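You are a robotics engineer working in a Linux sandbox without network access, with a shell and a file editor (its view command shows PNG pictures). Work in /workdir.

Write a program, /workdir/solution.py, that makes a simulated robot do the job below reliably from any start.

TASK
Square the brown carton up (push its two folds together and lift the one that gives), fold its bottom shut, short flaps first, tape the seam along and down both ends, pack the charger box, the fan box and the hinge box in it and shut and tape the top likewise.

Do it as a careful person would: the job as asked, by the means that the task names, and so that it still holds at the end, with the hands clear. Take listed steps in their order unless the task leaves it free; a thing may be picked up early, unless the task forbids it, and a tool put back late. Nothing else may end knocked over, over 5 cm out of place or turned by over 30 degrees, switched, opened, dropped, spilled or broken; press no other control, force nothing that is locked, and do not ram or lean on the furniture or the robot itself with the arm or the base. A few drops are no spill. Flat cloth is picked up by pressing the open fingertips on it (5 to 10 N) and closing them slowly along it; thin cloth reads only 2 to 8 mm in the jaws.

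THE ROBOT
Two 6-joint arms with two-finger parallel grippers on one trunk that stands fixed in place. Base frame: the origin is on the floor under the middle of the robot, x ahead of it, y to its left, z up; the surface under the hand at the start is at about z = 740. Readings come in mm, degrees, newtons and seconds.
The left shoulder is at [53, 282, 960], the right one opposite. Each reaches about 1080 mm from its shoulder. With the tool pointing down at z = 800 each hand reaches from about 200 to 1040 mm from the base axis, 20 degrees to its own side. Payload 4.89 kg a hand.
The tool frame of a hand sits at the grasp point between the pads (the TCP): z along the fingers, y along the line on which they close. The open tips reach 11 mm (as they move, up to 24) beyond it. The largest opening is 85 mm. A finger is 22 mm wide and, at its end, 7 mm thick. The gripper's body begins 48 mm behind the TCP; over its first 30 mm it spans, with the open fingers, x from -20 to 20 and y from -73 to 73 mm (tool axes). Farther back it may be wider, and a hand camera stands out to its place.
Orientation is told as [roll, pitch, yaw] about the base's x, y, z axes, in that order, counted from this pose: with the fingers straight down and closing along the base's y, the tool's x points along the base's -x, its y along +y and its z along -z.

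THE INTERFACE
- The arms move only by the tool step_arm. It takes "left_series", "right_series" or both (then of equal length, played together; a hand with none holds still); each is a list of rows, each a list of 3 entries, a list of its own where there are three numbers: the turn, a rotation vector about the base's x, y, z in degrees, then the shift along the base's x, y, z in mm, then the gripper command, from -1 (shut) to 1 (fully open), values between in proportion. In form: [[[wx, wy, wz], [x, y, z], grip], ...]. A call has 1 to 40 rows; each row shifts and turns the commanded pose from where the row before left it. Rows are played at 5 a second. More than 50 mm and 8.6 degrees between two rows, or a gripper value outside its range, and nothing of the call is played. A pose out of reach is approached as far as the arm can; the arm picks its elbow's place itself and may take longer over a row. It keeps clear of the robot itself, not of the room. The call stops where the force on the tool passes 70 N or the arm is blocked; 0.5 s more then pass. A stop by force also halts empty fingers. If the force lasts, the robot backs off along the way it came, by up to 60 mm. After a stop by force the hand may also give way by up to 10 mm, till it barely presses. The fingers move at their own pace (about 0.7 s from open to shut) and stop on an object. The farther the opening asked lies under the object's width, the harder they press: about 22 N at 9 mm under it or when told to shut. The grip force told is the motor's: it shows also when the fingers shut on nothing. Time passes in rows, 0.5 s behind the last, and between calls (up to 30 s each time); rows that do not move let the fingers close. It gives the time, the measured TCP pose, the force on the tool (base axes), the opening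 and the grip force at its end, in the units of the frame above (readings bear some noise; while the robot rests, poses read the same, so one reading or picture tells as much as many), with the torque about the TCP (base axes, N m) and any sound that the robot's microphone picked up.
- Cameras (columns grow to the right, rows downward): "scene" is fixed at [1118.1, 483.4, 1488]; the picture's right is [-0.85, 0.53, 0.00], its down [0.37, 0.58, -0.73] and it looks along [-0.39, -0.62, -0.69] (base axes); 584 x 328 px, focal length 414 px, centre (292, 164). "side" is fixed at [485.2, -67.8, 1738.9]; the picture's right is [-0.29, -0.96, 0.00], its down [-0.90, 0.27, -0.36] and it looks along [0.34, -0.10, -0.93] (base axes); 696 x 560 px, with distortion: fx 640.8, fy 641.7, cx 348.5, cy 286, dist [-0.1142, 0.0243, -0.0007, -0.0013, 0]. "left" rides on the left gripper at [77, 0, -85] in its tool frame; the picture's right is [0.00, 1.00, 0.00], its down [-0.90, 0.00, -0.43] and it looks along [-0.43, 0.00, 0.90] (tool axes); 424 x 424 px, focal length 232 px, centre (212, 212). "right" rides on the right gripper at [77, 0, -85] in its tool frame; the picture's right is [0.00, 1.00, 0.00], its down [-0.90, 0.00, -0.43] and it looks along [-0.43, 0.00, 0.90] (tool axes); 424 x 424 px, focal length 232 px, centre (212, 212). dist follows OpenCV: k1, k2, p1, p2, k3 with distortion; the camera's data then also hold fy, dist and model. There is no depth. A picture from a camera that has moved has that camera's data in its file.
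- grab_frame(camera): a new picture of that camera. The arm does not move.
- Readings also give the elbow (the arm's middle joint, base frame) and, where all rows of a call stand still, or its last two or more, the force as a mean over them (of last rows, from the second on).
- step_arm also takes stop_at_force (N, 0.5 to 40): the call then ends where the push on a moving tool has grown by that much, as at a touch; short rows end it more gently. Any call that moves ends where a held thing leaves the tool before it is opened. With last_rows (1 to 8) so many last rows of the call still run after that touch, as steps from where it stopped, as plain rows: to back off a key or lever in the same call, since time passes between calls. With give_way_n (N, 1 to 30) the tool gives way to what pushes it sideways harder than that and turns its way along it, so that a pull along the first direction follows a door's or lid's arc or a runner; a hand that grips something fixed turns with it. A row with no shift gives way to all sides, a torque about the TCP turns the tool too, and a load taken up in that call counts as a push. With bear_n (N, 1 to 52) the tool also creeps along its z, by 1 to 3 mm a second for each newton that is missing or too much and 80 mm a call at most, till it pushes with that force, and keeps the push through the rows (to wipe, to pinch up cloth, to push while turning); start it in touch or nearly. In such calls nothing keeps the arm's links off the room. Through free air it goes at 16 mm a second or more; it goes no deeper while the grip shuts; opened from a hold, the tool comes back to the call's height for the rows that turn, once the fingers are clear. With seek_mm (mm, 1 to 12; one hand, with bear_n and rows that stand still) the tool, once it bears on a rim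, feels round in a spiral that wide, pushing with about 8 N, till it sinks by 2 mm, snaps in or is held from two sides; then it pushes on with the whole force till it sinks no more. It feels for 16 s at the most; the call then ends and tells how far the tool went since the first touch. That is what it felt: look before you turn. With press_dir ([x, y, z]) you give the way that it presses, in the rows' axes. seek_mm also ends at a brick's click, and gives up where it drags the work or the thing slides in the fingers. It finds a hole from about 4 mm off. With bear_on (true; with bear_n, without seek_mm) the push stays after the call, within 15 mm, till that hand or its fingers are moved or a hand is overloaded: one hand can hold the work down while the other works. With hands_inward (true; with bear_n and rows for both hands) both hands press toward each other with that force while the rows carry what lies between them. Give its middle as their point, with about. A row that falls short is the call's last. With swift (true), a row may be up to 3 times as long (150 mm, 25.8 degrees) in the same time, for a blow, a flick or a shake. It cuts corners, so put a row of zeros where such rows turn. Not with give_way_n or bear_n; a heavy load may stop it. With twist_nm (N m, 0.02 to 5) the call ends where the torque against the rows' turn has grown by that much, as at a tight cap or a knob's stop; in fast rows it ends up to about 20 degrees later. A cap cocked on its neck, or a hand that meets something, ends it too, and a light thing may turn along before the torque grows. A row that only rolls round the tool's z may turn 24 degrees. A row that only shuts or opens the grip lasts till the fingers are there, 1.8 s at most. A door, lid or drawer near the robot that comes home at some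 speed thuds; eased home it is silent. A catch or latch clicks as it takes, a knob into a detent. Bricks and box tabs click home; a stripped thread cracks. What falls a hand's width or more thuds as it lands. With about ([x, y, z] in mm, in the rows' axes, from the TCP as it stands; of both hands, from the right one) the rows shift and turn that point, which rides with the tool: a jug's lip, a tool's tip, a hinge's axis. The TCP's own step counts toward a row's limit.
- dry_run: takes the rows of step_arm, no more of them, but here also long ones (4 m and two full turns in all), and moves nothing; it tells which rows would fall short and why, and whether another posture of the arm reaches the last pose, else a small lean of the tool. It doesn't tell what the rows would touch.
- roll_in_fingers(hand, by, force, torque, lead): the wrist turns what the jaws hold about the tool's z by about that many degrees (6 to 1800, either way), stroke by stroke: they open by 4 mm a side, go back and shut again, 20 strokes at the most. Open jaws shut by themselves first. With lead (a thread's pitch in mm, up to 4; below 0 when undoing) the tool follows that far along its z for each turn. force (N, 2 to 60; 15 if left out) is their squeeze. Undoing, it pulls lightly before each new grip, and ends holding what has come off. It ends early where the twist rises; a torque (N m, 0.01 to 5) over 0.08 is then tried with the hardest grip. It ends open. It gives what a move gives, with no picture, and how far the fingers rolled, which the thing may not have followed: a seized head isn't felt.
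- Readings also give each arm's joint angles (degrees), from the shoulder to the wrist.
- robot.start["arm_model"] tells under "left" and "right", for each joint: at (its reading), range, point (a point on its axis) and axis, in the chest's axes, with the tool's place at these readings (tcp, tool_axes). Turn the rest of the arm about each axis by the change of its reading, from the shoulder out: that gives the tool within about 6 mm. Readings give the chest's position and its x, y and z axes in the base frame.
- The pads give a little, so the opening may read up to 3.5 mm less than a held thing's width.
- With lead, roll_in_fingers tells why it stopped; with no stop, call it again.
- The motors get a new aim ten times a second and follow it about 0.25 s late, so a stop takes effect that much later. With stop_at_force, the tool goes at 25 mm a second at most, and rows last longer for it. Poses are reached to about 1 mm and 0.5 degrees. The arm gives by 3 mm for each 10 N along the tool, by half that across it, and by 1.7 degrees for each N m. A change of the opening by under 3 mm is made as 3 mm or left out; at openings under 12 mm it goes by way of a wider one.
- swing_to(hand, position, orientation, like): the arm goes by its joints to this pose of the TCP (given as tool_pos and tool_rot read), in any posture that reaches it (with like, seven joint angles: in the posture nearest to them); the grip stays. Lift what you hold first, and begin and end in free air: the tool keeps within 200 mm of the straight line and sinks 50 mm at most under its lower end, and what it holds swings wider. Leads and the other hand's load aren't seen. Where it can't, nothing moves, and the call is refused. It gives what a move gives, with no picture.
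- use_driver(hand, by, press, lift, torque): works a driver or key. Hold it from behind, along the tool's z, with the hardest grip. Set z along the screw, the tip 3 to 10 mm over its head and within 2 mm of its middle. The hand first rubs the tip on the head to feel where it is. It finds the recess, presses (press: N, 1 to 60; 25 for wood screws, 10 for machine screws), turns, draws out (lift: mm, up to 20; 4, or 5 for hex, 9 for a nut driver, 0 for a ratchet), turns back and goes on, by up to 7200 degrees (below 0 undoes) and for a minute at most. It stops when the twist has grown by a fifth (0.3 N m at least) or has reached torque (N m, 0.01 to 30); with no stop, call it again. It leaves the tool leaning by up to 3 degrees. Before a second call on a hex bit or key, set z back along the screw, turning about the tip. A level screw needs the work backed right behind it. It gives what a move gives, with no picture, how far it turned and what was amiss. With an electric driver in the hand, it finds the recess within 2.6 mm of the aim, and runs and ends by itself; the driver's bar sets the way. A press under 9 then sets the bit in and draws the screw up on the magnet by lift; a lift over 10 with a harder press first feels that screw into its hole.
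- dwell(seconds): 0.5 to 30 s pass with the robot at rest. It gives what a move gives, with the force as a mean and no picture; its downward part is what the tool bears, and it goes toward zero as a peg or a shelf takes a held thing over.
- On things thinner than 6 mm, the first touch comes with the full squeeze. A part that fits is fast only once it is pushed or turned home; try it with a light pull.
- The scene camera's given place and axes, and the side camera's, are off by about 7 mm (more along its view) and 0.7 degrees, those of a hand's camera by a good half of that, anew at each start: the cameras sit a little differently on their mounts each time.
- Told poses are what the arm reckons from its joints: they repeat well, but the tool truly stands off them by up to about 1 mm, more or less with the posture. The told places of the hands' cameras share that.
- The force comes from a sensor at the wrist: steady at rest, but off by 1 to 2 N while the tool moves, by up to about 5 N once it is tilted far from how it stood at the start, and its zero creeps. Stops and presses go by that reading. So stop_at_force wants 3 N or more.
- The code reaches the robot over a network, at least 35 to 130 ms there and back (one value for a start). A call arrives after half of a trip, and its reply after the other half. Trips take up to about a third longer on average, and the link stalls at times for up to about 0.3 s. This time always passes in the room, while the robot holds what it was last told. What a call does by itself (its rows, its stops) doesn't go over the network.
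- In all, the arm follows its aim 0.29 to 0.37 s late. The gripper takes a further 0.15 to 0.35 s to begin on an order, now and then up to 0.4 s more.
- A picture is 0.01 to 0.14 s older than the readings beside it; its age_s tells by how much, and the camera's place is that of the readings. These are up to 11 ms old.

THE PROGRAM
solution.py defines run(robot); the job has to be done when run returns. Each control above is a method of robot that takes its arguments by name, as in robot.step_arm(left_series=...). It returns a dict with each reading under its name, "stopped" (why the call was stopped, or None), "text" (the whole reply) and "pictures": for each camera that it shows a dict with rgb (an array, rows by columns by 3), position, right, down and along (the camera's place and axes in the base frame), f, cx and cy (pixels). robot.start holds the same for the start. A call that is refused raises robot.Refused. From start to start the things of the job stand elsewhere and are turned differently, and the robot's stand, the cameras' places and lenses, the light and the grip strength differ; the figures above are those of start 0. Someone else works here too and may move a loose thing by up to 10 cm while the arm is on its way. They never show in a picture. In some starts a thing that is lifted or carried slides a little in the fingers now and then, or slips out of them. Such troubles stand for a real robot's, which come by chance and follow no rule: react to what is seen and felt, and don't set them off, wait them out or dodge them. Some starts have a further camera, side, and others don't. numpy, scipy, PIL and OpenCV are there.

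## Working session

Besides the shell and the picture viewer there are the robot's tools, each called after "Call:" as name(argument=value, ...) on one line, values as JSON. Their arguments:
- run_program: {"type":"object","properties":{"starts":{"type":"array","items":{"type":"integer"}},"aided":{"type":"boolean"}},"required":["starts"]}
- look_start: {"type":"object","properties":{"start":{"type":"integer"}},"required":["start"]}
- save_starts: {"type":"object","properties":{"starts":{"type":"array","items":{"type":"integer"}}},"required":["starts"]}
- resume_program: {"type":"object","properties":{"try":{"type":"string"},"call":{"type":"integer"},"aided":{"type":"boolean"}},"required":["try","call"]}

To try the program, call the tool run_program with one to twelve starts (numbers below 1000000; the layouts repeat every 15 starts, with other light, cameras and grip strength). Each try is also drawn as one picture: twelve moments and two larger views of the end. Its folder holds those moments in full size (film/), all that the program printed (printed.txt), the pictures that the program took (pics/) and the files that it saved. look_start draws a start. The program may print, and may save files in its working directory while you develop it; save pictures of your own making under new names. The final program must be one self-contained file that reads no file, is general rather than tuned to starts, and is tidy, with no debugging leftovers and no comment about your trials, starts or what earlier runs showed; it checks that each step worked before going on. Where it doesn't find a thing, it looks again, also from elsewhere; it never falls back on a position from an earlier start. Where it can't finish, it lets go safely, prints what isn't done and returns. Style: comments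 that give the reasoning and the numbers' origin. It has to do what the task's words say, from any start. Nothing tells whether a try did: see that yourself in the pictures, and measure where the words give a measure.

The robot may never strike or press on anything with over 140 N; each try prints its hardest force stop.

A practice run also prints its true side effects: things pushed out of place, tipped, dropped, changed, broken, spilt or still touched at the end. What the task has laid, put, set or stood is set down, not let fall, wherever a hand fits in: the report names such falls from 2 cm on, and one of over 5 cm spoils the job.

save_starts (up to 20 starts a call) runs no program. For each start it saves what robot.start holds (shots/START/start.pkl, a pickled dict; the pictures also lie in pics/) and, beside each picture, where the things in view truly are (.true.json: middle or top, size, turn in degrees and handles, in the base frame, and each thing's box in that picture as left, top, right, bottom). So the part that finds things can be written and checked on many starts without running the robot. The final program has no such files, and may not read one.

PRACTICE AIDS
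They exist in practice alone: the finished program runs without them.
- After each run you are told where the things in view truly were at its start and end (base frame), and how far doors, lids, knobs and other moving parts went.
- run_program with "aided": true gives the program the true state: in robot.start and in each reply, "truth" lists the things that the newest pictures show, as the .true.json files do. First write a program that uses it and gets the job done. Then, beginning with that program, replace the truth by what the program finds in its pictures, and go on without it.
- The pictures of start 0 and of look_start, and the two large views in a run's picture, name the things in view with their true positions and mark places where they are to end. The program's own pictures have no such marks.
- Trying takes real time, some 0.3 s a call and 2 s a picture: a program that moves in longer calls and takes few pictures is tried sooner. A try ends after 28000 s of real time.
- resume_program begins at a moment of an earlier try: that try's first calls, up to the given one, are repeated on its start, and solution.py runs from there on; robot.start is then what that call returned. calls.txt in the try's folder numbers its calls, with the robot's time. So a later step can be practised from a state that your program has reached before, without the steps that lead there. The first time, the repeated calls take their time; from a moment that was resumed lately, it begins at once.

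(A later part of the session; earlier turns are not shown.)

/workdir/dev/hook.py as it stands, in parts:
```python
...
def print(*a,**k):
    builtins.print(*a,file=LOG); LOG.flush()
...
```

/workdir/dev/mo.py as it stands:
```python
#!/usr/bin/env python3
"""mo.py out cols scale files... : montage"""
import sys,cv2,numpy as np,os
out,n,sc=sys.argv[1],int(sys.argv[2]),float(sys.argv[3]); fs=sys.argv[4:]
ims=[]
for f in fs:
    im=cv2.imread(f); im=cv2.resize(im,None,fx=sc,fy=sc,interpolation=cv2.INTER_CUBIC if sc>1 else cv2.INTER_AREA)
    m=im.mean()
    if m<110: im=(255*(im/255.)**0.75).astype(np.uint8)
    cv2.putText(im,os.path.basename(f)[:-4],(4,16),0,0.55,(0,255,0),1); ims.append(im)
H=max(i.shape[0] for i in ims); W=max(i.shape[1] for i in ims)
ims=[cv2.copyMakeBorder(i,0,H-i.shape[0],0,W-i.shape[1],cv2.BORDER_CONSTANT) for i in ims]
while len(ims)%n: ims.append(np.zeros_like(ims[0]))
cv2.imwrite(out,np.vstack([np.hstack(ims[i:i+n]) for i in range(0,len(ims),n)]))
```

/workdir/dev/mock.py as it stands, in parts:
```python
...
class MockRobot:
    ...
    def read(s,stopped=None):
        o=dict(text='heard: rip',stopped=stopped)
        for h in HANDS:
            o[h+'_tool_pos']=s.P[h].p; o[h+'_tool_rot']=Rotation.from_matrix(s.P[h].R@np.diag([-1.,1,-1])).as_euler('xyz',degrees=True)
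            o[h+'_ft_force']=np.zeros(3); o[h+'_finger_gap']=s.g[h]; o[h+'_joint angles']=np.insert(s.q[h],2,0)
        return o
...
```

Call:
run_program(starts=[43,44,45,46,47,48,49,50], aided=true)

```text
start 43: the program ran to its end; ended at 997 s after 445 calls; force stops 0; side effects: spare charger was dropped, not set down; picture: runs/055_start43/film.png
truly, at the start (base frame, mm): brown carton middle [813.0, -220.0, 742.0], turned -89.0 degrees; charger box middle [690.0, -13.0, 758.0], turned -101.0 degrees; brown carton inside top [768.0, -220.0, 818.0], turned -89.0 degrees; fan box middle [831.0, -30.0, 752.0], turned 29.0 degrees; hinge box middle [999.0, -40.0, 753.0], turned 173.0 degrees; brown carton back bottom flap middle [726.0, -371.0, 751.0], turned to 0.0 degrees (shut 90.0, open 0.0); brown carton front bottom flap middle [724.0, -221.0, 742.0], turned to 0.0 degrees (shut 90.0, open 0.0); brown carton back wall middle [815.0, -369.0, 751.0], turned to 178.0 degrees (shut 90.0, open 0.0); brown carton left bottom flap middle [727.0, -186.0, 748.0], turned to 0.0 degrees (shut 90.0, open 0.0); green plug middle [836.0, 110.0, 746.0], turned 1.0 degrees; brown carton left wall middle [812.0, -184.0, 748.0], turned to 2.0 degrees (shut 90.0, open 0.0); white plug middle [866.0, 134.0, 746.0], turned 1.0 degrees; red tape gun middle [820.0, -576.0, 769.0], turned 21.0 degrees; brown carton back top flap middle [904.0, -368.0, 751.0], turned to 0.0 degrees (shut 90.0, open 0.0); red plug middle [894.0, 102.0, 747.0], turned 179.0 degrees
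truly, at the end (base frame, mm): brown carton middle [763.0, -163.0, 792.0], turned -43.0 degrees; charger box middle [729.0, -250.0, 765.0], turned 144.0 degrees; fan box middle [735.0, -245.0, 795.0], turned -42.0 degrees; hinge box middle [730.0, -242.0, 820.0], turned 138.0 degrees; brown carton front top flap middle [737.0, -192.0, 843.0], turned to 90.3 degrees (shut 90.0, open 0.0); brown carton back top flap middle [687.0, -250.0, 843.0], turned to 90.2 degrees (shut 90.0, open 0.0); brown carton left top flap middle [658.0, -170.0, 839.0], turned to 89.9 degrees (shut 90.0, open 0.0); brown carton right top flap middle [766.0, -271.0, 839.0], turned to 89.9 degrees (shut 90.0, open 0.0); brown carton back wall middle [661.0, -278.0, 792.0], turned to 90.9 degrees (shut 90.0, open 0.0); brown carton left wall middle [630.0, -145.0, 792.0], turned to 89.1 degrees (shut 90.0, open 0.0); brown carton right wall middle [794.0, -297.0, 792.0], turned to 89.1 degrees (shut 90.0, open 0.0); brown carton front bottom flap middle [737.0, -192.0, 742.0], turned to 90.0 degrees (shut 90.0, open 0.0); brown carton back bottom flap middle [687.0, -250.0, 742.0], turned to 90.0 degrees (shut 90.0, open 0.0); brown carton left bottom flap middle [658.0, -170.0, 748.0], turned to 93.1 degrees (shut 90.0, open 0.0); brown carton right bottom flap middle [766.0, -271.0, 745.0], turned to 89.7 degrees (shut 90.0, open 0.0); green plug middle [836.0, 110.0, 746.0], turned 1.0 degrees
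truly, parts that move: brown carton back bottom flap turns from 90 (shut) to 0 (open) degrees: 0 at the start, 0 to 90.5 on the way, 90 at the end; brown carton front bottom flap turns from 90 (shut) to 0 (open) degrees: 0 at the start, 0 to 90.6 on the way, 90 at the end; brown carton back wall turns from 90 (shut) to 0 (open) degrees: 178 at the start, 45 to 178 on the way, 90.9 at the end; brown carton left bottom flap turns from 90 (shut) to 0 (open) degrees: 0 at the start, 0 to 162.1 on the way, 93.1 at the end; brown carton left wall turns from 90 (shut) to 0 (open) degrees: 2 at the start, 2 to 135 on the way, 89.1 at the end; brown carton back top flap turns from 90 (shut) to 0 (open) degrees: 0 at the start, -0.6 to 90.3 on the way, 90.2 at the end; brown carton left top flap turns from 90 (shut) to 0 (open) degrees: 0 at the start, 0 to 93.8 on the way, 89.9 at the end; brown carton front top flap turns from 90 (shut) to 0 (open) degrees: 0 at the start, 0 to 90.3 on the way, 90.3 at the end
dropped 0 [25.9 -7.4  0. ] 977.65
!! packing the charger box: dev drop #215 _drop<put_in<pack
!! packing the fan box: the thing has slipped out of the fingers #232 move<take_box<pack
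packed 29.92757660167131 [('cha', [33.0, -8.0, 25.0], 6, 0), ('fan', [38.0, -1.0, 55.0], 0, 0), ('hin', [37.0, -1.0, 80.0], 0, 0)]
!! taping the top: the thing has slipped out of the fingers #347 move<take_gun<tape
DONE

start 44: the program ran to its end; ended at 960 s after 413 calls; force stops 0; side effects: spare hinge was dropped, not set down; hinge box was let fall 13 cm into its place; picture: runs/055_start44/film.png
truly, at the start (base frame, mm): brown carton middle [779.0, -266.0, 742.0], turned -99.0 degrees; charger box middle [711.0, -48.0, 758.0], turned -74.0 degrees; brown carton inside top [735.0, -259.0, 818.0], turned -99.0 degrees; fan box middle [869.0, -68.0, 752.0], turned -28.0 degrees; hinge box middle [961.0, 25.0, 753.0], turned 176.0 degrees; brown carton back bottom flap middle [668.0, -401.0, 751.0], turned to 0.0 degrees (shut 90.0, open 0.0); brown carton front bottom flap middle [691.0, -253.0, 742.0], turned to 0.0 degrees (shut 90.0, open 0.0); brown carton back wall middle [756.0, -414.0, 751.0], turned to 178.0 degrees (shut 90.0, open 0.0); brown carton left bottom flap middle [700.0, -218.0, 748.0], turned to 0.0 degrees (shut 90.0, open 0.0); brown carton left wall middle [784.0, -232.0, 748.0], turned to 2.0 degrees (shut 90.0, open 0.0); brown carton back top flap middle [844.0, -428.0, 751.0], turned to 0.0 degrees (shut 90.0, open 0.0); green plug middle [836.0, 110.0, 746.0], turned 1.0 degrees; brown carton front top flap middle [867.0, -280.0, 742.0], turned to 0.0 degrees (shut 90.0, open 0.0); white plug middle [866.0, 134.0, 746.0], turned 1.0 degrees; brown carton left top flap middle [868.0, -245.0, 748.0], turned to 0.0 degrees (shut 90.0, open 0.0); red plug middle [894.0, 102.0, 747.0], turned 179.0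 degrees
truly, at the end (base frame, mm): brown carton middle [777.0, -166.0, 792.0], turned -41.0 degrees; charger box middle [739.0, -230.0, 765.0], turned 139.0 degrees; brown carton inside top [727.0, -224.0, 748.0], turned -41.0 degrees; fan box middle [738.0, -229.0, 795.0], turned -41.0 degrees; hinge box middle [735.0, -203.0, 820.0], turned 132.0 degrees; brown carton front top flap middle [752.0, -195.0, 843.0], turned to 90.2 degrees (shut 90.0, open 0.0); brown carton back top flap middle [704.0, -256.0, 843.0], turned to 90.2 degrees (shut 90.0, open 0.0); brown carton left top flap middle [674.0, -176.0, 839.0], turned to 89.9 degrees (shut 90.0, open 0.0); brown carton right top flap middle [783.0, -275.0, 839.0], turned to 89.9 degrees (shut 90.0, open 0.0); brown carton back wall middle [679.0, -285.0, 792.0], turned to 91.8 degrees (shut 90.0, open 0.0); brown carton left wall middle [644.0, -152.0, 792.0], turned to 88.2 degrees (shut 90.0, open 0.0); brown carton right wall middle [812.0, -300.0, 792.0], turned to 88.2 degrees (shut 90.0, open 0.0); brown carton front bottom flap middle [752.0, -195.0, 742.0], turned to 90.0 degrees (shut 90.0, open 0.0); brown carton back bottom flap middle [704.0, -256.0, 742.0], turned to 90.0 degrees (shut 90.0, open 0.0); brown carton left bottom flap middle [674.0, -176.0, 745.0], turned to 89.7 degrees (shut 90.0, open 0.0); brown carton right bottom flap middle [783.0, -275.0, 745.0], turned to 89.7 degrees (shut 90.0, open 0.0)
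truly, parts that move: brown carton back bottom flap turns from 90 (shut) to 0 (open) degrees: 0 at the start, 0 to 90.5 on the way, 90 at the end; brown carton front bottom flap turns from 90 (shut) to 0 (open) degrees: 0 at the start, 0 to 90.4 on the way, 90 at the end; brown carton back wall turns from 90 (shut) to 0 (open) degrees: 178 at the start, 45 to 178 on the way, 91.8 at the end; brown carton left bottom flap turns from 90 (shut) to 0 (open) degrees: 0 at the start, 0 to 157.3 on the way, 89.7 at the end; brown carton left wall turns from 90 (shut) to 0 (open) degrees: 2 at the start, 2 to 135 on the way, 88.2 at the end; brown carton back top flap turns from 90 (shut) to 0 (open) degrees: 0 at the start, 0 to 90.3 on the way, 90.2 at the end; brown carton front top flap turns from 90 (shut) to 0 (open) degrees: 0 at the start, -0.1 to 90.3 on the way, 90.2 at the end; brown carton left top flap turns from 90 (shut) to 0 (open) degrees: 0 at the start, 0 to 93.4 on the way, 89.9 at the end
dropped 2 [-21.2  11.2   0. ] 977.65
!! packing the hinge box: dev drop #285 _drop<put_in<pack
packed -13.981873111782477 [('cha', [10.0, -1.0, 25.0], 1, 0), ('fan', [8.0, -1.0, 55.0], 0, 0), ('hin', [-12.0, 16.0, 80.0], -7, 0)]
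DONE

start 45: the program ran to its end; ended at 970 s after 406 calls; force stops 0; side effects: spare hinge was dropped, not set down; hinge box was let fall 13 cm into its place; picture: runs/055_start45/film.png
truly, at the start (base frame, mm): brown carton middle [795.0, -165.0, 742.0], turned -90.0 degrees; charger box middle [682.0, 46.0, 758.0], turned 109.0 degrees; brown carton inside top [750.0, -165.0, 818.0], turned -90.0 degrees; fan box middle [1026.0, 4.0, 752.0], turned 82.0 degrees; hinge box middle [956.0, 53.0, 753.0], turned -87.0 degrees; brown carton back bottom flap middle [706.0, -315.0, 751.0], turned to 0.0 degrees (shut 90.0, open 0.0); brown carton back wall middle [795.0, -315.0, 751.0], turned to 178.0 degrees (shut 90.0, open 0.0); brown carton front bottom flap middle [706.0, -165.0, 742.0], turned to 0.0 degrees (shut 90.0, open 0.0); brown carton left bottom flap middle [710.0, -130.0, 748.0], turned to 0.0 degrees (shut 90.0, open 0.0); brown carton back top flap middle [884.0, -315.0, 751.0], turned to 0.0 degrees (shut 90.0, open 0.0); brown carton left wall middle [795.0, -130.0, 748.0], turned to 2.0 degrees (shut 90.0, open 0.0); green plug middle [836.0, 160.0, 746.0], turned 1.0 degrees; white plug middle [866.0, 184.0, 746.0], turned 1.0 degrees; brown carton front top flap middle [884.0, -165.0, 742.0], turned to 0.0 degrees (shut 90.0, open 0.0); brown carton left top flap middle [880.0, -130.0, 748.0], turned to 0.0 degrees (shut 90.0, open 0.0); red plug middle [894.0, 152.0, 747.0], turned 179.0 degrees
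truly, at the end (base frame, mm): brown carton middle [770.0, -169.0, 792.0], turned -42.0 degrees; charger box middle [728.0, -235.0, 765.0], turned -39.0 degrees; fan box middle [730.0, -232.0, 795.0], turned -40.0 degrees; hinge box middle [719.0, -220.0, 820.0], turned 147.0 degrees; brown carton front top flap middle [745.0, -197.0, 843.0], turned to 90.3 degrees (shut 90.0, open 0.0); brown carton back top flap middle [698.0, -259.0, 843.0], turned to 90.3 degrees (shut 90.0, open 0.0); brown carton right top flap middle [776.0, -278.0, 839.0], turned to 89.9 degrees (shut 90.0, open 0.0); brown carton left top flap middle [668.0, -178.0, 839.0], turned to 89.9 degrees (shut 90.0, open 0.0); brown carton back wall middle [673.0, -287.0, 792.0], turned to 92.4 degrees (shut 90.0, open 0.0); brown carton right wall middle [805.0, -302.0, 792.0], turned to 87.6 degrees (shut 90.0, open 0.0); brown carton left wall middle [638.0, -154.0, 792.0], turned to 87.6 degrees (shut 90.0, open 0.0); brown carton front bottom flap middle [745.0, -197.0, 742.0], turned to 90.0 degrees (shut 90.0, open 0.0); brown carton back bottom flap middle [698.0, -259.0, 742.0], turned to 90.0 degrees (shut 90.0, open 0.0); brown carton right bottom flap middle [776.0, -278.0, 745.0], turned to 89.7 degrees (shut 90.0, open 0.0); brown carton left bottom flap middle [668.0, -178.0, 745.0], turned to 89.7 degrees (shut 90.0, open 0.0); green plug middle [836.0, 160.0, 746.0], turned 1.0 degrees
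truly, parts that move: brown carton back bottom flap turns from 90 (shut) to 0 (open) degrees: 0 at the start, -1.2 to 90.4 on the way, 90 at the end; brown carton back wall turns from 90 (shut) to 0 (open) degrees: 178 at the start, 45 to 178 on the way, 92.4 at the end; brown carton front bottom flap turns from 90 (shut) to 0 (open) degrees: 0 at the start, -0.6 to 90.5 on the way, 90 at the end; brown carton left bottom flap turns from 90 (shut) to 0 (open) degrees: 0 at the start, 0 to 165.4 on the way, 89.7 at the end; brown carton back top flap turns from 90 (shut) to 0 (open) degrees: 0 at the start, -0.5 to 90.3 on the way, 90.3 at the end; brown carton left wall turns from 90 (shut) to 0 (open) degrees: 2 at the start, 2 to 135 on the way, 87.6 at the end; brown carton front top flap turns from 90 (shut) to 0 (open) degrees: 0 at the start, 0 to 90.3 on the way, 90.3 at the end; brown carton left top flap turns from 90 (shut) to 0 (open) degrees: 0 at the start, 0 to 93.3 on the way, 89.9 at the end
dropped 2 [-15.7   3.4   0. ] 977.65
!! packing the hinge box: dev drop #279 _drop<put_in<pack
packed -11.439252336448599 [('cha', [7.0, 1.0, 25.0], 3, 0), ('fan', [7.0, 4.0, 55.0], 1, 0), ('hin', [-10.0, 5.0, 80.0], 8, 0)]
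DONE

start 46: the program ran to its end; ended at 928 s after 401 calls; force stops 0; side effects: spare charger was dropped, not set down; picture: runs/055_start46/film.png
truly, at the start (base frame, mm): brown carton middle [761.0, -295.0, 742.0], turned -61.0 degrees; charger box middle [675.0, -76.0, 758.0], turned 147.0 degrees; brown carton inside top [722.0, -317.0, 818.0], turned -61.0 degrees; fan box middle [847.0, -52.0, 752.0], turned 57.0 degrees; hinge box middle [996.0, -64.0, 753.0], turned 143.0 degrees; green plug middle [836.0, 60.0, 746.0], turned 1.0 degrees; white plug middle [866.0, 84.0, 746.0], turned 1.0 degrees; brown carton back bottom flap middle [757.0, -469.0, 751.0], turned to 0.0 degrees (shut 90.0, open 0.0); red plug middle [894.0, 52.0, 747.0], turned 179.0 degrees; brown carton front bottom flap middle [684.0, -338.0, 742.0], turned to 0.0 degrees (shut 90.0, open 0.0); yellow plug middle [926.0, 84.0, 746.0], turned 1.0 degrees; brown carton left bottom flap middle [670.0, -306.0, 748.0], turned to 0.0 degrees (shut 90.0, open 0.0); red tape gun middle [803.0, -685.0, 769.0], turned 8.0 degrees; blue plug middle [956.0, 52.0, 747.0], turned 1.0 degrees; brown carton back wall middle [834.0, -426.0, 751.0], turned to 178.0 degrees (shut 90.0, open 0.0); brown carton left top flap middle [818.0, -223.0, 748.0], turned to 0.0 degrees (shut 90.0, open 0.0)
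truly, at the end (base frame, mm): brown carton middle [780.0, -166.0, 792.0], turned -42.0 degrees; charger box middle [731.0, -243.0, 765.0], turned 131.0 degrees; brown carton inside top [728.0, -223.0, 748.0], turned -42.0 degrees; fan box middle [742.0, -232.0, 795.0], turned -41.0 degrees; hinge box middle [742.0, -232.0, 820.0], turned 139.0 degrees; brown carton front top flap middle [754.0, -194.0, 843.0], turned to 90.3 degrees (shut 90.0, open 0.0); brown carton back top flap middle [705.0, -254.0, 843.0], turned to 90.2 degrees (shut 90.0, open 0.0); brown carton left top flap middle [675.0, -174.0, 839.0], turned to 89.9 degrees (shut 90.0, open 0.0); brown carton right top flap middle [784.0, -274.0, 839.0], turned to 89.9 degrees (shut 90.0, open 0.0); brown carton back wall middle [680.0, -283.0, 792.0], turned to 91.5 degrees (shut 90.0, open 0.0); brown carton left wall middle [646.0, -150.0, 792.0], turned to 88.5 degrees (shut 90.0, open 0.0); brown carton right wall middle [813.0, -299.0, 792.0], turned to 88.5 degrees (shut 90.0, open 0.0); brown carton front bottom flap middle [754.0, -194.0, 742.0], turned to 90.0 degrees (shut 90.0, open 0.0); brown carton back bottom flap middle [705.0, -254.0, 742.0], turned to 90.0 degrees (shut 90.0, open 0.0); brown carton left bottom flap middle [675.0, -174.0, 745.0], turned to 89.7 degrees (shut 90.0, open 0.0); brown carton right bottom flap middle [784.0, -274.0, 745.0], turned to 89.7 degrees (shut 90.0, open 0.0)
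truly, parts that move: brown carton back bottom flap turns from 90 (shut) to 0 (open) degrees: 0 at the start, 0 to 90.5 on the way, 90 at the end; brown carton front bottom flap turns from 90 (shut) to 0 (open) degrees: 0 at the start, 0 to 90.5 on the way, 90 at the end; brown carton left bottom flap turns from 90 (shut) to 0 (open) degrees: 0 at the start, 0 to 158.4 on the way, 89.7 at the end; brown carton back wall turns from 90 (shut) to 0 (open) degrees: 178 at the start, 45 to 178 on the way, 91.5 at the end; brown carton left top flap turns from 90 (shut) to 0 (open) degrees: 0 at the start, 0 to 93.4 on the way, 89.9 at the end; brown carton left wall turns from 90 (shut) to 0 (open) degrees: 2 at the start, 2 to 135 on the way, 88.5 at the end; brown carton back top flap turns from 90 (shut) to 0 (open) degrees: -0 at the start, -0.3 to 90.3 on the way, 90.2 at the end; brown carton front top flap turns from 90 (shut) to 0 (open) degrees: 0 at the start, 0 to 90.3 on the way, 90.3 at the end
dropped 0 [  2.  -14.8   0. ] 1040.0
!! packing the charger box: dev drop #220 _drop<put_in<pack
packed 5.633507853403142 [('cha', [12.0, -17.0, 25.0], -6, 0), ('fan', [13.0, -1.0, 55.0], 2, 0), ('hin', [13.0, -1.0, 80.0], 1, 0)]
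DONE

start 47: the program ran to its end; ended at 904 s after 404 calls; force stops 0; side effects: spare hinge was dropped, not set down; picture: runs/055_start47/film.png
truly, at the start (base frame, mm): brown carton middle [795.0, -165.0, 742.0], turned -90.0 degrees; charger box middle [680.0, 5.0, 758.0], turned -7.0 degrees; brown carton inside top [750.0, -165.0, 818.0], turned -90.0 degrees; fan box middle [820.0, 25.0, 752.0], turned 0.0 degrees; hinge box middle [942.0, 69.0, 753.0], turned 162.0 degrees; brown carton back bottom flap middle [706.0, -315.0, 751.0], turned to 0.0 degrees (shut 90.0, open 0.0); green plug middle [836.0, 160.0, 746.0], turned 1.0 degrees; brown carton front bottom flap middle [706.0, -165.0, 742.0], turned to 0.0 degrees (shut 90.0, open 0.0); white plug middle [866.0, 184.0, 746.0], turned 1.0 degrees; brown carton left bottom flap middle [710.0, -130.0, 748.0], turned to 0.0 degrees (shut 90.0, open 0.0); brown carton back wall middle [795.0, -315.0, 751.0], turned to 178.0 degrees (shut 90.0, open 0.0); red plug middle [894.0, 152.0, 747.0], turned 179.0 degrees; brown carton left wall middle [795.0, -130.0, 748.0], turned to 2.0 degrees (shut 90.0, open 0.0); yellow plug middle [926.0, 184.0, 746.0], turned 1.0 degrees; blue plug middle [956.0, 152.0, 747.0], turned 1.0 degrees; brown carton back top flap middle [884.0, -315.0, 751.0], turned to 0.0 degrees (shut 90.0, open 0.0)
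truly, at the end (base frame, mm): brown carton middle [778.0, -164.0, 792.0], turned -42.0 degrees; charger box middle [736.0, -226.0, 765.0], turned -41.0 degrees; brown carton inside top [727.0, -221.0, 748.0], turned -42.0 degrees; fan box middle [735.0, -238.0, 795.0], turned -47.0 degrees; hinge box middle [741.0, -259.0, 820.0], turned 130.0 degrees; brown carton front top flap middle [753.0, -192.0, 843.0], turned to 90.3 degrees (shut 90.0, open 0.0); brown carton back top flap middle [703.0, -251.0, 843.0], turned to 90.3 degrees (shut 90.0, open 0.0); brown carton left top flap middle [673.0, -172.0, 839.0], turned to 89.9 degrees (shut 90.0, open 0.0); brown carton right top flap middle [782.0, -272.0, 839.0], turned to 89.9 degrees (shut 90.0, open 0.0); brown carton back wall middle [677.0, -280.0, 792.0], turned to 91.0 degrees (shut 90.0, open 0.0); brown carton left wall middle [645.0, -147.0, 792.0], turned to 89.0 degrees (shut 90.0, open 0.0); brown carton right wall middle [811.0, -297.0, 792.0], turned to 89.0 degrees (shut 90.0, open 0.0); brown carton front bottom flap middle [753.0, -192.0, 742.0], turned to 90.0 degrees (shut 90.0, open 0.0); brown carton back bottom flap middle [703.0, -251.0, 742.0], turned to 90.0 degrees (shut 90.0, open 0.0); brown carton left bottom flap middle [673.0, -172.0, 745.0], turned to 89.7 degrees (shut 90.0, open 0.0); brown carton right bottom flap middle [782.0, -272.0, 745.0], turned to 89.7 degrees (shut 90.0, open 0.0)
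truly, parts that move: brown carton back bottom flap turns from 90 (shut) to 0 (open) degrees: 0 at the start, 0 to 90.5 on the way, 90 at the end; brown carton front bottom flap turns from 90 (shut) to 0 (open) degrees: 0 at the start, 0 to 90.6 on the way, 90 at the end; brown carton left bottom flap turns from 90 (shut) to 0 (open) degrees: 0 at the start, 0 to 161.5 on the way, 89.7 at the end; brown carton back wall turns from 90 (shut) to 0 (open) degrees: 178 at the start, 45 to 178 on the way, 91 at the end; brown carton left wall turns from 90 (shut) to 0 (open) degrees: 2 at the start, 2 to 135 on the way, 89 at the end; brown carton back top flap turns from 90 (shut) to 0 (open) degrees: 0 at the start, -0.7 to 90.3 on the way, 90.3 at the end; brown carton left top flap turns from 90 (shut) to 0 (open) degrees: 0 at the start, 0 to 93.4 on the way, 89.9 at the end; brown carton front top flap turns from 90 (shut) to 0 (open) degrees: 0 at the start, 0 to 90.3 on the way, 90.3 at the end
dropped 2 [14.6 -6.   0. ] 1040.0
!! packing the hinge box: dev drop #281 _drop<put_in<pack
packed 46.39344262295082 [('cha', [9.0, 0.0, 25.0], 0, 0), ('fan', [17.0, -9.0, 55.0], -5, 0), ('hin', [36.0, -21.0, 80.0], -8, 0)]
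DONE

start 48: the program ran to its end; ended at 1084 s after 487 calls; force stops 0; side effects: spare fan was dropped, not set down; picture: runs/055_start48/film.png
truly, at the start (base frame, mm): charger box middle [686.0, 28.0, 758.0], turned -158.0 degrees; brown carton inside top [767.0, -159.0, 818.0], turned -115.0 degrees; fan box middle [855.0, 14.0, 752.0], turned -34.0 degrees; hinge box middle [1001.0, 53.0, 753.0], turned 27.0 degrees; brown carton right bottom flap middle [654.0, -310.0, 744.0], turned to -0.0 degrees (shut 90.0, open 0.0); brown carton back bottom flap middle [665.0, -277.0, 751.0], turned to 0.0 degrees (shut 90.0, open 0.0); green plug middle [836.0, 160.0, 746.0], turned 1.0 degrees; brown carton right wall middle [731.0, -346.0, 744.0], turned to 2.0 degrees (shut 90.0, open 0.0); brown carton back wall middle [745.0, -314.0, 751.0], turned to 178.0 degrees (shut 90.0, open 0.0); white plug middle [866.0, 184.0, 746.0], turned 1.0 degrees; red plug middle [894.0, 152.0, 747.0], turned 179.0 degrees; brown carton left bottom flap middle [745.0, -110.0, 748.0], turned to 0.0 degrees (shut 90.0, open 0.0); brown carton back top flap middle [826.0, -351.0, 751.0], turned to 0.0 degrees (shut 90.0, open 0.0); brown carton front bottom flap middle [727.0, -141.0, 742.0], turned to 0.0 degrees (shut 90.0, open 0.0); yellow plug middle [926.0, 184.0, 746.0], turned 1.0 degrees; blue plug middle [956.0, 152.0, 747.0], turned 1.0 degrees
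truly, at the end (base frame, mm): brown carton middle [770.0, -167.0, 792.0], turned -42.0 degrees; charger box middle [731.0, -236.0, 764.0], turned 141.0 degrees; fan box middle [675.0, -205.0, 785.0], turned -39.0 degrees; hinge box middle [642.0, -169.0, 790.0], turned 140.0 degrees; brown carton front top flap middle [744.0, -195.0, 843.0], turned to 90.3 degrees (shut 90.0, open 0.0); brown carton back top flap middle [697.0, -256.0, 843.0], turned to 90.2 degrees (shut 90.0, open 0.0); brown carton left top flap middle [667.0, -175.0, 839.0], turned to 89.9 degrees (shut 90.0, open 0.0); brown carton right top flap middle [775.0, -276.0, 839.0], turned to 89.9 degrees (shut 90.0, open 0.0); brown carton back wall middle [672.0, -285.0, 792.0], turned to 92.3 degrees (shut 90.0, open 0.0); brown carton left wall middle [637.0, -151.0, 792.0], turned to 87.7 degrees (shut 90.0, open 0.0); brown carton right wall middle [804.0, -300.0, 792.0], turned to 87.7 degrees (shut 90.0, open 0.0); brown carton front bottom flap middle [744.0, -195.0, 742.0], turned to 90.0 degrees (shut 90.0, open 0.0); brown carton back bottom flap middle [697.0, -256.0, 742.0], turned to 90.0 degrees (shut 90.0, open 0.0); brown carton left bottom flap middle [667.0, -175.0, 745.0], turned to 89.7 degrees (shut 90.0, open 0.0); brown carton right bottom flap middle [775.0, -276.0, 745.0], turned to 89.7 degrees (shut 90.0, open 0.0); green plug middle [836.0, 160.0, 746.0], turned 1.0 degrees
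truly, parts that move: brown carton right bottom flap turns from 90 (shut) to 0 (open) degrees: -0 at the start, -0 to 149.9 on the way, 89.7 at the end; brown carton back bottom flap turns from 90 (shut) to 0 (open) degrees: 0 at the start, 0 to 90.4 on the way, 90 at the end; brown carton right wall turns from 90 (shut) to 0 (open) degrees: 2 at the start, 2 to 135 on the way, 87.7 at the end; brown carton back wall turns from 90 (shut) to 0 (open) degrees: 178 at the start, 45 to 178 on the way, 92.3 at the end; brown carton left bottom flap turns from 90 (shut) to 0 (open) degrees: 0 at the start, 0 to 168.3 on the way, 89.7 at the end; brown carton back top flap turns from 90 (shut) to 0 (open) degrees: 0 at the start, -0.8 to 90.3 on the way, 90.2 at the end; brown carton front bottom flap turns from 90 (shut) to 0 (open) degrees: 0 at the start, 0 to 90.6 on the way, 90 at the end; brown carton left wall turns from 90 (shut) to 0 (open) degrees: 2 at the start, 2 to 135 on the way, 87.7 at the end
!! taping the bottom: the thing has slipped out of the fingers #100 move<travel<take_gun
!! packing the charger box: the thing has slipped out of the fingers #245 move<travel<look
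dropped 1 [-39.6 -14.1   0. ] 977.65
!! packing the fan box: dev drop #302 _drop<put_in<pack
!! packing the hinge box: the thing has slipped out of the fingers #329 move<take_box<pack
packed -37.25581395348837 [('cha', [15.0, 2.0, 25.0], 3, 0), ('fan', [-47.0, -14.0, 47.0], 3, 55), ('hin', [-96.0, -8.0, 50.0], 3, 90)]
DONE

start 49: the program ran to its end; ended at 945 s after 407 calls; force stops 0; side effects: none; picture: runs/055_start49/film.png
truly, at the start (base frame, mm): brown carton middle [845.0, -165.0, 742.0], turned -90.0 degrees; charger box middle [725.0, -16.0, 758.0], turned 10.0 degrees; brown carton inside top [800.0, -165.0, 818.0], turned -90.0 degrees; fan box middle [852.0, 29.0, 752.0], turned 67.0 degrees; hinge box middle [1011.0, 12.0, 753.0], turned -82.0 degrees; brown carton back bottom flap middle [756.0, -315.0, 751.0], turned to 0.0 degrees (shut 90.0, open 0.0); brown carton back wall middle [845.0, -315.0, 751.0], turned to 178.0 degrees (shut 90.0, open 0.0); red tape gun middle [859.0, -573.0, 769.0], turned 5.0 degrees; brown carton front bottom flap middle [756.0, -165.0, 742.0], turned to 0.0 degrees (shut 90.0, open 0.0); brown carton back top flap middle [934.0, -315.0, 751.0], turned to 0.0 degrees (shut 90.0, open 0.0); brown carton left bottom flap middle [760.0, -130.0, 748.0], turned to 0.0 degrees (shut 90.0, open 0.0); green plug middle [886.0, 160.0, 746.0], turned 1.0 degrees; brown carton left wall middle [845.0, -130.0, 748.0], turned to 2.0 degrees (shut 90.0, open 0.0); white plug middle [916.0, 184.0, 746.0], turned 1.0 degrees
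truly, at the end (base frame, mm): brown carton middle [825.0, -165.0, 792.0], turned -42.0 degrees; charger box middle [782.0, -227.0, 765.0], turned -41.0 degrees; fan box middle [781.0, -230.0, 795.0], turned 140.0 degrees; hinge box middle [776.0, -234.0, 820.0], turned -40.0 degrees; brown carton front top flap middle [799.0, -193.0, 843.0], turned to 90.2 degrees (shut 90.0, open 0.0); brown carton back top flap middle [749.0, -252.0, 843.0], turned to 90.2 degrees (shut 90.0, open 0.0); brown carton left top flap middle [720.0, -172.0, 839.0], turned to 89.9 degrees (shut 90.0, open 0.0); brown carton right top flap middle [828.0, -273.0, 839.0], turned to 89.9 degrees (shut 90.0, open 0.0); brown carton back wall middle [723.0, -280.0, 792.0], turned to 91.1 degrees (shut 90.0, open 0.0); brown carton left wall middle [691.0, -147.0, 792.0], turned to 88.9 degrees (shut 90.0, open 0.0); brown carton right wall middle [856.0, -298.0, 792.0], turned to 88.9 degrees (shut 90.0, open 0.0); brown carton front bottom flap middle [799.0, -193.0, 742.0], turned to 90.0 degrees (shut 90.0, open 0.0); brown carton back bottom flap middle [749.0, -252.0, 742.0], turned to 90.0 degrees (shut 90.0, open 0.0); brown carton left bottom flap middle [720.0, -172.0, 745.0], turned to 89.7 degrees (shut 90.0, open 0.0); brown carton right bottom flap middle [828.0, -273.0, 745.0], turned to 89.7 degrees (shut 90.0, open 0.0); green plug middle [886.0, 160.0, 746.0], turned 1.0 degrees
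truly, parts that move: brown carton back bottom flap turns from 90 (shut) to 0 (open) degrees: 0 at the start, 0 to 90.4 on the way, 90 at the end; brown carton back wall turns from 90 (shut) to 0 (open) degrees: 178 at the start, 45 to 178 on the way, 91.1 at the end; brown carton front bottom flap turns from 90 (shut) to 0 (open) degrees: 0 at the start, 0 to 90.5 on the way, 90 at the end; brown carton back top flap turns from 90 (shut) to 0 (open) degrees: 0 at the start, -0.6 to 90.3 on the way, 90.2 at the end; brown carton left bottom flap turns from 90 (shut) to 0 (open) degrees: 0 at the start, 0 to 168.8 on the way, 89.7 at the end; brown carton left wall turns from 90 (shut) to 0 (open) degrees: 2 at the start, 2 to 135 on the way, 88.9 at the end; brown carton left top flap turns from 90 (shut) to 0 (open) degrees: 0 at the start, 0 to 93.7 on the way, 89.9 at the end; brown carton front top flap turns from 90 (shut) to 0 (open) degrees: 0 at the start, 0 to 90.3 on the way, 90.2 at the end
dropped 2 [-4.9 -4.4  0. ] 977.65
!! packing the hinge box: dev drop #280 _drop<put_in<pack
packed 13.257142857142858 [('cha', [9.0, 0.0, 25.0], 1, 0), ('fan', [10.0, -2.0, 55.0], 1, 0), ('hin', [10.0, -8.0, 80.0], 2, 0)]
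DONE

start 50: the program ran to its end; ended at 926 s after 410 calls; force stops 0; side effects: spare hinge was dropped, not set down; picture: runs/055_start50/film.png
truly, at the start (base frame, mm): brown carton middle [845.0, -215.0, 742.0], turned -90.0 degrees; charger box middle [740.0, 2.0, 758.0], turned 54.0 degrees; brown carton inside top [800.0, -215.0, 818.0], turned -90.0 degrees; fan box middle [870.0, 20.0, 752.0], turned 148.0 degrees; hinge box middle [1015.0, -59.0, 753.0], turned 2.0 degrees; brown carton back bottom flap middle [756.0, -365.0, 751.0], turned to 0.0 degrees (shut 90.0, open 0.0); brown carton right bottom flap middle [760.0, -400.0, 744.0], turned to -0.0 degrees (shut 90.0, open 0.0); brown carton front bottom flap middle [756.0, -215.0, 742.0], turned to 0.0 degrees (shut 90.0, open 0.0); brown carton left bottom flap middle [760.0, -180.0, 748.0], turned to 0.0 degrees (shut 90.0, open 0.0); brown carton back wall middle [845.0, -365.0, 751.0], turned to 178.0 degrees (shut 90.0, open 0.0); brown carton left wall middle [845.0, -180.0, 748.0], turned to 2.0 degrees (shut 90.0, open 0.0); green plug middle [886.0, 110.0, 746.0], turned 1.0 degrees; brown carton back top flap middle [934.0, -365.0, 751.0], turned to 0.0 degrees (shut 90.0, open 0.0)
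truly, at the end (base frame, mm): brown carton middle [827.0, -166.0, 792.0], turned -43.0 degrees; charger box middle [784.0, -230.0, 765.0], turned -42.0 degrees; brown carton inside top [775.0, -223.0, 748.0], turned -43.0 degrees; fan box middle [782.0, -233.0, 795.0], turned 137.0 degrees; hinge box middle [804.0, -300.0, 791.0], turned -53.0 degrees; brown carton front top flap middle [801.0, -194.0, 843.0], turned to 90.2 degrees (shut 90.0, open 0.0); brown carton back top flap middle [750.0, -253.0, 843.0], turned to 90.2 degrees (shut 90.0, open 0.0); brown carton left top flap middle [722.0, -173.0, 839.0], turned to 89.9 degrees (shut 90.0, open 0.0); brown carton right top flap middle [829.0, -274.0, 839.0], turned to 89.9 degrees (shut 90.0, open 0.0); brown carton back wall middle [724.0, -281.0, 792.0], turned to 91.1 degrees (shut 90.0, open 0.0); brown carton left wall middle [694.0, -147.0, 792.0], turned to 88.9 degrees (shut 90.0, open 0.0); brown carton right wall middle [858.0, -300.0, 792.0], turned to 88.9 degrees (shut 90.0, open 0.0); brown carton front bottom flap middle [801.0, -194.0, 742.0], turned to 90.0 degrees (shut 90.0, open 0.0); brown carton back bottom flap middle [750.0, -253.0, 742.0], turned to 90.0 degrees (shut 90.0, open 0.0); brown carton left bottom flap middle [722.0, -173.0, 745.0], turned to 89.7 degrees (shut 90.0, open 0.0); brown carton right bottom flap middle [829.0, -274.0, 745.0], turned to 89.7 degrees (shut 90.0, open 0.0)
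truly, parts that move: brown carton back bottom flap turns from 90 (shut) to 0 (open) degrees: 0 at the start, 0 to 90.4 on the way, 90 at the end; brown carton right bottom flap turns from 90 (shut) to 0 (open) degrees: -0 at the start, -0 to 170 on the way, 89.7 at the end; brown carton front bottom flap turns from 90 (shut) to 0 (open) degrees: 0 at the start, 0 to 90.4 on the way, 90 at the end; brown carton left bottom flap turns from 90 (shut) to 0 (open) degrees: 0 at the start, 0 to 148.5 on the way, 89.7 at the end; brown carton back wall turns from 90 (shut) to 0 (open) degrees: 178 at the start, 45 to 178 on the way, 91.1 at the end; brown carton left wall turns from 90 (shut) to 0 (open) degrees: 2 at the start, 2 to 135 on the way, 88.9 at the end; brown carton back top flap turns from 90 (shut) to 0 (open) degrees: 0 at the start, -0.1 to 90.3 on the way, 90.2 at the end; brown carton left top flap turns from 90 (shut) to 0 (open) degrees: 0 at the start, 0 to 93.2 on the way, 89.9 at the end
dropped 2 [33.7 -0.1  0. ] 977.65
!! packing the hinge box: dev drop #283 _drop<put_in<pack
packed 44.073170731707314 [('cha', [9.0, -2.0, 25.0], 0, 0), ('fan', [10.0, -5.0, 55.0], 0, 0), ('hin', [72.0, -40.0, 51.0], -11, 64)]
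DONE
```

```bash
cd /workdir; grep -h -A9 "slipped" runs/055_start48/log.txt | cut -c1-190 | head -40; grep -B2 -A1 "^#245\|^#100 " runs/055_start48/trace.txt | cut -c1-150; cat tmp/mock_a.txt tmp/mock_b.txt | cut -c1-200
```

```text
!! taping the bottom: the thing has slipped out of the fingers #100 move<travel<take_gun
  <trouble> #102 t258 c[676.0, -287.0, 866.0] yaw-41.0 tilt90 kbf=90 ktf=1 kw=92 fbf=90 ftf=2 lbf=100 ltf=0 lw=88 rbf=90 rtf=-0 rw=88 
Trouble in taping the bottom: the thing has slipped out of the fingers.
   #103 STOP stopped in row 4 (left hand): the held thing left the tool; the commanded pose is now the measured one
   #109 fit_carton S01a (718,-219,-41.5) skew0.0 q0.89 true [ 716. -218.  866.] yaw -41.0 k92.1
   #109 fit_carton S01 (716,-218,-41.9) skew0.0 q0.85 true [ 716. -218.  866.] yaw -41.0 k92.1
   #109 fit_carton S00 (705,-228,-40.5) skew-45.0 q0.31 true [ 716. -218.  866.] yaw -41.0 k92.1
   #116 fit_carton S01 (713,-216,-41.7) skew0.0 q0.91 true [ 717.5 -220.   866. ] yaw -41.0 k92.4
   #119 search_bench red (704,-556,-173.9) q0.85
   #122 search_bench red (706,-556,5.9) q0.90
   #125 MOVED red tape gun [ 841. -618.  769.   13.    0.] > [ 799. -531.  769.    6.    0.]
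   #125 search_bench red (709,-557,5.9) q0.88
--
!! packing the charger box: the thing has slipped out of the fingers #245 move<travel<look
   #246 MOVED charger box [ 686.   28.  758. -158.    0.] > [699. -54. 758. 176.   0.]
  <trouble> #247 t571 c[801.0, -235.0, 792.0] yaw-81.0 tilt90 kbf=90 ktf=1 kw=92 fbf=90 ftf=1 lbf=97 ltf=0 lw=88 rbf=91 rtf=-0 rw=88 
Trouble in packing the charger box: the thing has slipped out of the fingers.
   #252 fit_carton S10 (725,-249,-80.9) skew0.0 q0.91 true [ 725.5 -250.   792. ] yaw -81.0 k92.3
   seen_in_carton charger box None
   #255 search_bench white (699,-52,-4.0) q0.97
   #255 search_bench white (694,-49,165.7) q0.58
   #255 search_bench white (670,-44,-4.9) q0.54
   #258 search_bench white (699,-52,176.0) q0.96
   #261 fit_on_bench white (697,-53,175.6) q0.96
   #268 MOVED charger box [699. -54. 758. 176.   0.] > [ 731. -293. 1110.  100.    0.]
   #268 fit_carton S10 (727,-250,-78.8) skew0.0 q0.91 true [ 725.5 -250.   792. ] yaw -81.0 k92.3
--
!! packing the hinge box: the thing has slipped out of the fingers #329 move<take_box<pack
   #330 MOVED hinge box [801.  -1. 753.  27.   0.] > [799.   1. 753.  39.   0.]
  <trouble> #331 t734 c[801.0, -235.0, 792.0] yaw-81.0 tilt90 ktf=1 fbf=90 ftf=1 lbf=90 ltf=0 lw=88 
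Trouble in packing the hinge box: the thing has slipped out of the fingers.
   #337 fit_carton S10 (725,-249,-80.8) skew0.0 q0.88 true [ 725.5 -250.   792. ] yaw -81.0 k92.3
   seen_in_carton hinge box None
   #340 search_bench yellow (800,1,37.3) q0.81
   #340 search_bench yellow (792,2,46.7) q0.85
   #340 search_bench yellow (776,-3,36.5) q0.64
   #349 search_bench yellow (799,1,40.0) q0.81
   #352 fit_on_bench yellow (798,1,39.5) q0.86
   #359 MOVED hinge box [799.   1. 753.  39.   0.] > [ 718. -207. 1093.   99.    1.]
   #359 fit_carton S10 (723,-249,-78.8) skew0.0 q0.90 true [ 725.5 -250.   792. ] yaw -81.0 k92.3
#98 t254 take_gun r[ 788.8 -641.2  831.7] F[-0.2  2.1 -3.8] g22 
#99 t256 take_gun r[ 788.7 -613.2  971.8] F[ 0.2  2.1 -3.8] g22 
#100 t258 take_gun r[ 728.9 -532.2 1055.7] F[0.6 2.6 0.8] g0 T thud
#103 t259 back_off l[ 679.7 -184.6 1010.9] F[-0.2  0.3 -0.5] g65 T
--
#243 t566 grip r[685.4  29.  769.3] F[-1.  -0.1  0.3] g54 
#244 t569 take_box r[684.7  28.9 968.3] F[-0.4 -0.1 -2.4] g54 
#245 t571 put_in r[ 701.6  -81.3 1020.7] F[-0.5  0.2  0.5] g48 T thud
#248 t573 back_off r[ 701.2  -81.7 1121.2] F[-0.4  0.  -0.2] g48 
0 t858  733,-239,-80 715,-230,-42 725,-250,-80 715,-230,-42 drag hin [956.  53.]>[670.   19.3] drag fan [1026.    4.]>[800.   -0.7]
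1 t823  734,-309,-80 715,-270,-38 725,-320,-80 715,-230,-42 drag hin [996. -64.]>[820. -79.]
2 t821  731,-240,-80 718,-230,-42 725,-250,-80 718,-230,-42 drag hin [942.  69.]>[800.  -2.]
3 t848  733,-239,-80 715,-230,-42 725,-250,-80 715,-230,-42 drag fan [855.  14.]>[800.   -3.3] drag hin [1001.   53.]>[800.   -3.3]
4 t847  768,-239,-80 770,-230,-42 760,-250,-80 770,-230,-42 drag fan [852.  29.]>[820.  -26.7] drag hin [1011.   12.]>[820.  -26.7]
5 t843  754,-239,-80 756,-230,-42 746,-250,-80 756,-230,-42 drag fan [870.  20.]>[820.  -27.3] drag hin [1015.  -59.]>[820.  -27.3]
6 t832  730,-251,-88 715,-230,-42 725,-260,-80 715,-230,-42 drag hin [938.  -6.]>[820.  -30.3]
7 t851  734,-239,-80 716,-230,-42 725,-250,-80 716,-230,-42 drag fan [889.  37.]>[800.  -2.] drag hin [1009.   36.]>[800.  -2.]
8 t849  762,-239,-80 764,-230,-42 754,-250,-80 764,-230,-42 drag fan [862.  31.]>[800.   5.] drag hin [1016.   48.]>[800.   5.]
      wall grip_gun<take_gun 12
      wall grip<grip_gun 12
      wall take_gun<tape 12
      wall put_gun_back<tape 12
      wall set_gun_down<put_gun_back 12
      wall grip<set_gun_down 12
9 t829  764,-239,-80 766,-230,-42 756,-250,-80 766,-230,-42 drag hin [957.  44.]>[800.   6.]
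10 t822  753,-260,-84 754,-230,-42 744,-270,-80 754,-230,-42 drag hin [951. -35.]>[820.  -48.7]
11 t843  734,-239,-80 715,-230,-42 725,-250,-80 715,-230,-42 drag fan [853.   1.]>[810. -14.] drag hin [982.  36.]>[810. -14.]
12 t833  734,-239,-80 715,-230,-42 725,-250,-80 715,-230,-42 drag hin [955.  66.]>[800.   -3.3]
13 t829  734,-249,-80 718,-230,-42 725,-260,-80 718,-230,-42 drag hin [999. -40.]>[820.  -42.7]
14 t849  734,-279,-80 716,-250,-38 725,-290,-80 716,-230,-42 drag fan [869. -68.]>[820.  -45.3] drag hin [961.  25.]>[820.  -45.3]
```

```bash
cd /workdir; for d in runs/055_start*; do echo $d $(grep "fit_carton L00" $d/log.txt | head -1 | cut -c1-120); done; python3 dev/mo.py tmp/a.png 4 0.5 runs/055_start48/film/*.png 2>/dev/null | head -1; ls runs/055_start48/film | head -20
```

```text
runs/055_start43 #39 fit_carton L00 (731,-250,-82.0) skew-2.1 q0.95 true [ 729. -248. 818.5] yaw -83.0 k87.8
runs/055_start44 #39 fit_carton L00 (731,-277,-80.1) skew-0.3 q0.85 true [ 726.5 -278. 818.5] yaw -80.0 k88.0
runs/055_start45 #39 fit_carton L00 (735,-237,-79.0) skew1.2 q0.93 true [ 734.5 -237. 818.5] yaw -79.0 k87.8
runs/055_start46 #39 fit_carton L00 (740,-297,-78.0) skew-0.2 q0.90 true [ 735. -297. 818.5] yaw -78.0 k87.8
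runs/055_start47 #39 fit_carton L00 (734,-236,-78.7) skew-0.6 q0.94
runs/055_start48 #39 fit_carton L00 (735,-233,-79.4) skew1.1 q0.85
runs/055_start49 #39 fit_carton L00 (766,-235,-78.1) skew-2.1 q0.94 true [ 764.5 -235. 818.5] yaw -79.0 k87.8
runs/055_start50 #39 fit_carton L00 (767,-234,-78.4) skew0.3 q0.95 true [ 764.5 -236. 818.5] yaw -79.0 k87.8
00_0s.png
01_41s.png
02_77s.png
03_151s.png
04_214s.png
05_290s.png
06_401s.png
07_557s.png
08_683s.png
09_813s.png
10_953s.png
11_1084s.png
```

```bash
cd /workdir; python3 - <<'EOF'
import glob,re,numpy as np
for d in sorted(glob.glob('runs/049_*')+glob.glob('runs/052_*')+glob.glob('runs/055_*')):
    L=open(d+'/log.txt').read().split('\n'); out=[]; last={}; 
    T=open(d+'/trace.txt').read().split('\n'); who={int(l.split()[0][1:]):l for l in T if l.startswith('#')}
    for l in L:
        m=re.match(r'\s+#(\d+) (search_bench|fit_on_bench) (\w+) \((-?\d+),(-?\d+),(-?[\d.]+)\) q([\d.]+)',l)
        if m and float(m[7])>0.65:
            n=int(m[1]); c=m[3]; p=np.array([float(m[4]),float(m[5])])
            if c in last:
                n0,p0=last[c]; acts=' '.join(who.get(k,'') for k in range(n0,n))
                touched=any(w in acts for w in {'brown':['slide_flat','take_between'],'red':['grip_gun',' grip ']}.get(c,['drag_near','fingertip_on']))
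                grabbed=c not in('brown','red') and n0>10 and ' grip ' in acts
                if np.linalg.norm(p-p0)>14 and not touched and not grabbed: out.append(f'{c}#{n} {p0}>{p}')
            last[c]=(n,p)
        if l.startswith('!!') and 'dev drop' not in l and 'inspect' not in l: out.append(l[3:95])
    print(d[5:],out)
EOF
```

```text
049_start16 ['taping the bottom: the roller does not find the carton #140 press<along_end<lay_tape', "turning the carton over: a pose is out of the right hand's reach #237 travel<come_to_clasp<t", "turning the carton over: a pose is out of the right hand's reach #243 travel<come_to_clasp<t", "turning the carton over: a pose is out of the right hand's reach #249 travel<come_to_clasp<t", "turning the carton over: a pose is out of the right hand's reach #255 travel<come_to_clasp<t"]
049_start17 []
049_start19 []
049_start20 []
049_start21 ['packing the hinge box: the thing has slipped out of the fingers #255 move<take_box<pack', 'taping the top: the tape has not taken #391 tape<g']
049_start22 []
049_start23 ['taping the bottom: the roller does not find the carton #138 press<lay_tape<tape', "taping the bottom: a pose is out of the right hand's reach #161 travel<look<see_carton", "taping the bottom: a pose is out of the right hand's reach #170 travel<look<see_carton", "taping the bottom: a pose is out of the right hand's reach #179 travel<look<see_carton"]
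049_start24 []
049_start25 ['taping the top: the thing has slipped out of the fingers #375 move<put_gun_back<tape']
049_start26 ['taping the bottom: the tape has not taken #155 tape<g', 'taping the top: the tape has not taken #457 tape<g']
049_start28 []
049_start29 []
052_start30 ['packing the hinge box: the thing has slipped out of the fingers #279 move<travel<look']
052_start31 ['taping the bottom: the thing has slipped out of the fingers #100 move<take_gun<tape']
052_start32 ['squaring the carton up: the tube is not square #39 square_up<g', 'squaring the carton up: the tube is not square #64 square_up<g']
052_start33 []
052_start35 ['taping the top: the thing has slipped out of the fingers #340 move<take_gun<tape', 'taping the top: the tape gun is not to be seen #374 find<close_in<take_gun', 'taping the top: the tape gun does not keep its place #415 close_in<take_gun<tape', 'taping the top: the tape gun is not to be seen #449 find<close_in<take_gun']
052_start36 []
052_start37 ['packing the charger box: the thing has slipped out of the fingers #214 move<travel<look', 'packing the charger box: the thing has slipped out of the fingers #241 move<take_box<pack']
052_start38 []
052_start39 ['taping the bottom: the thing has slipped out of the fingers #159 move<travel<put_gun_back']
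052_start40 []
052_start41 []
052_start42 []
055_start43 ['packing the fan box: the thing has slipped out of the fingers #232 move<take_box<pack', 'blue#243 [839. -31.]>[825. -29.]', 'blue#246 [817. -26.]>[839. -31.]', 'taping the top: the thing has slipped out of the fingers #347 move<take_gun<tape']
055_start44 []
055_start45 []
055_start46 []
055_start47 []
055_start48 ['taping the bottom: the thing has slipped out of the fingers #100 move<travel<take_gun', 'packing the charger box: the thing has slipped out of the fingers #245 move<travel<look', 'packing the hinge box: the thing has slipped out of the fingers #329 move<take_box<pack']
055_start49 []
055_start50 []
```

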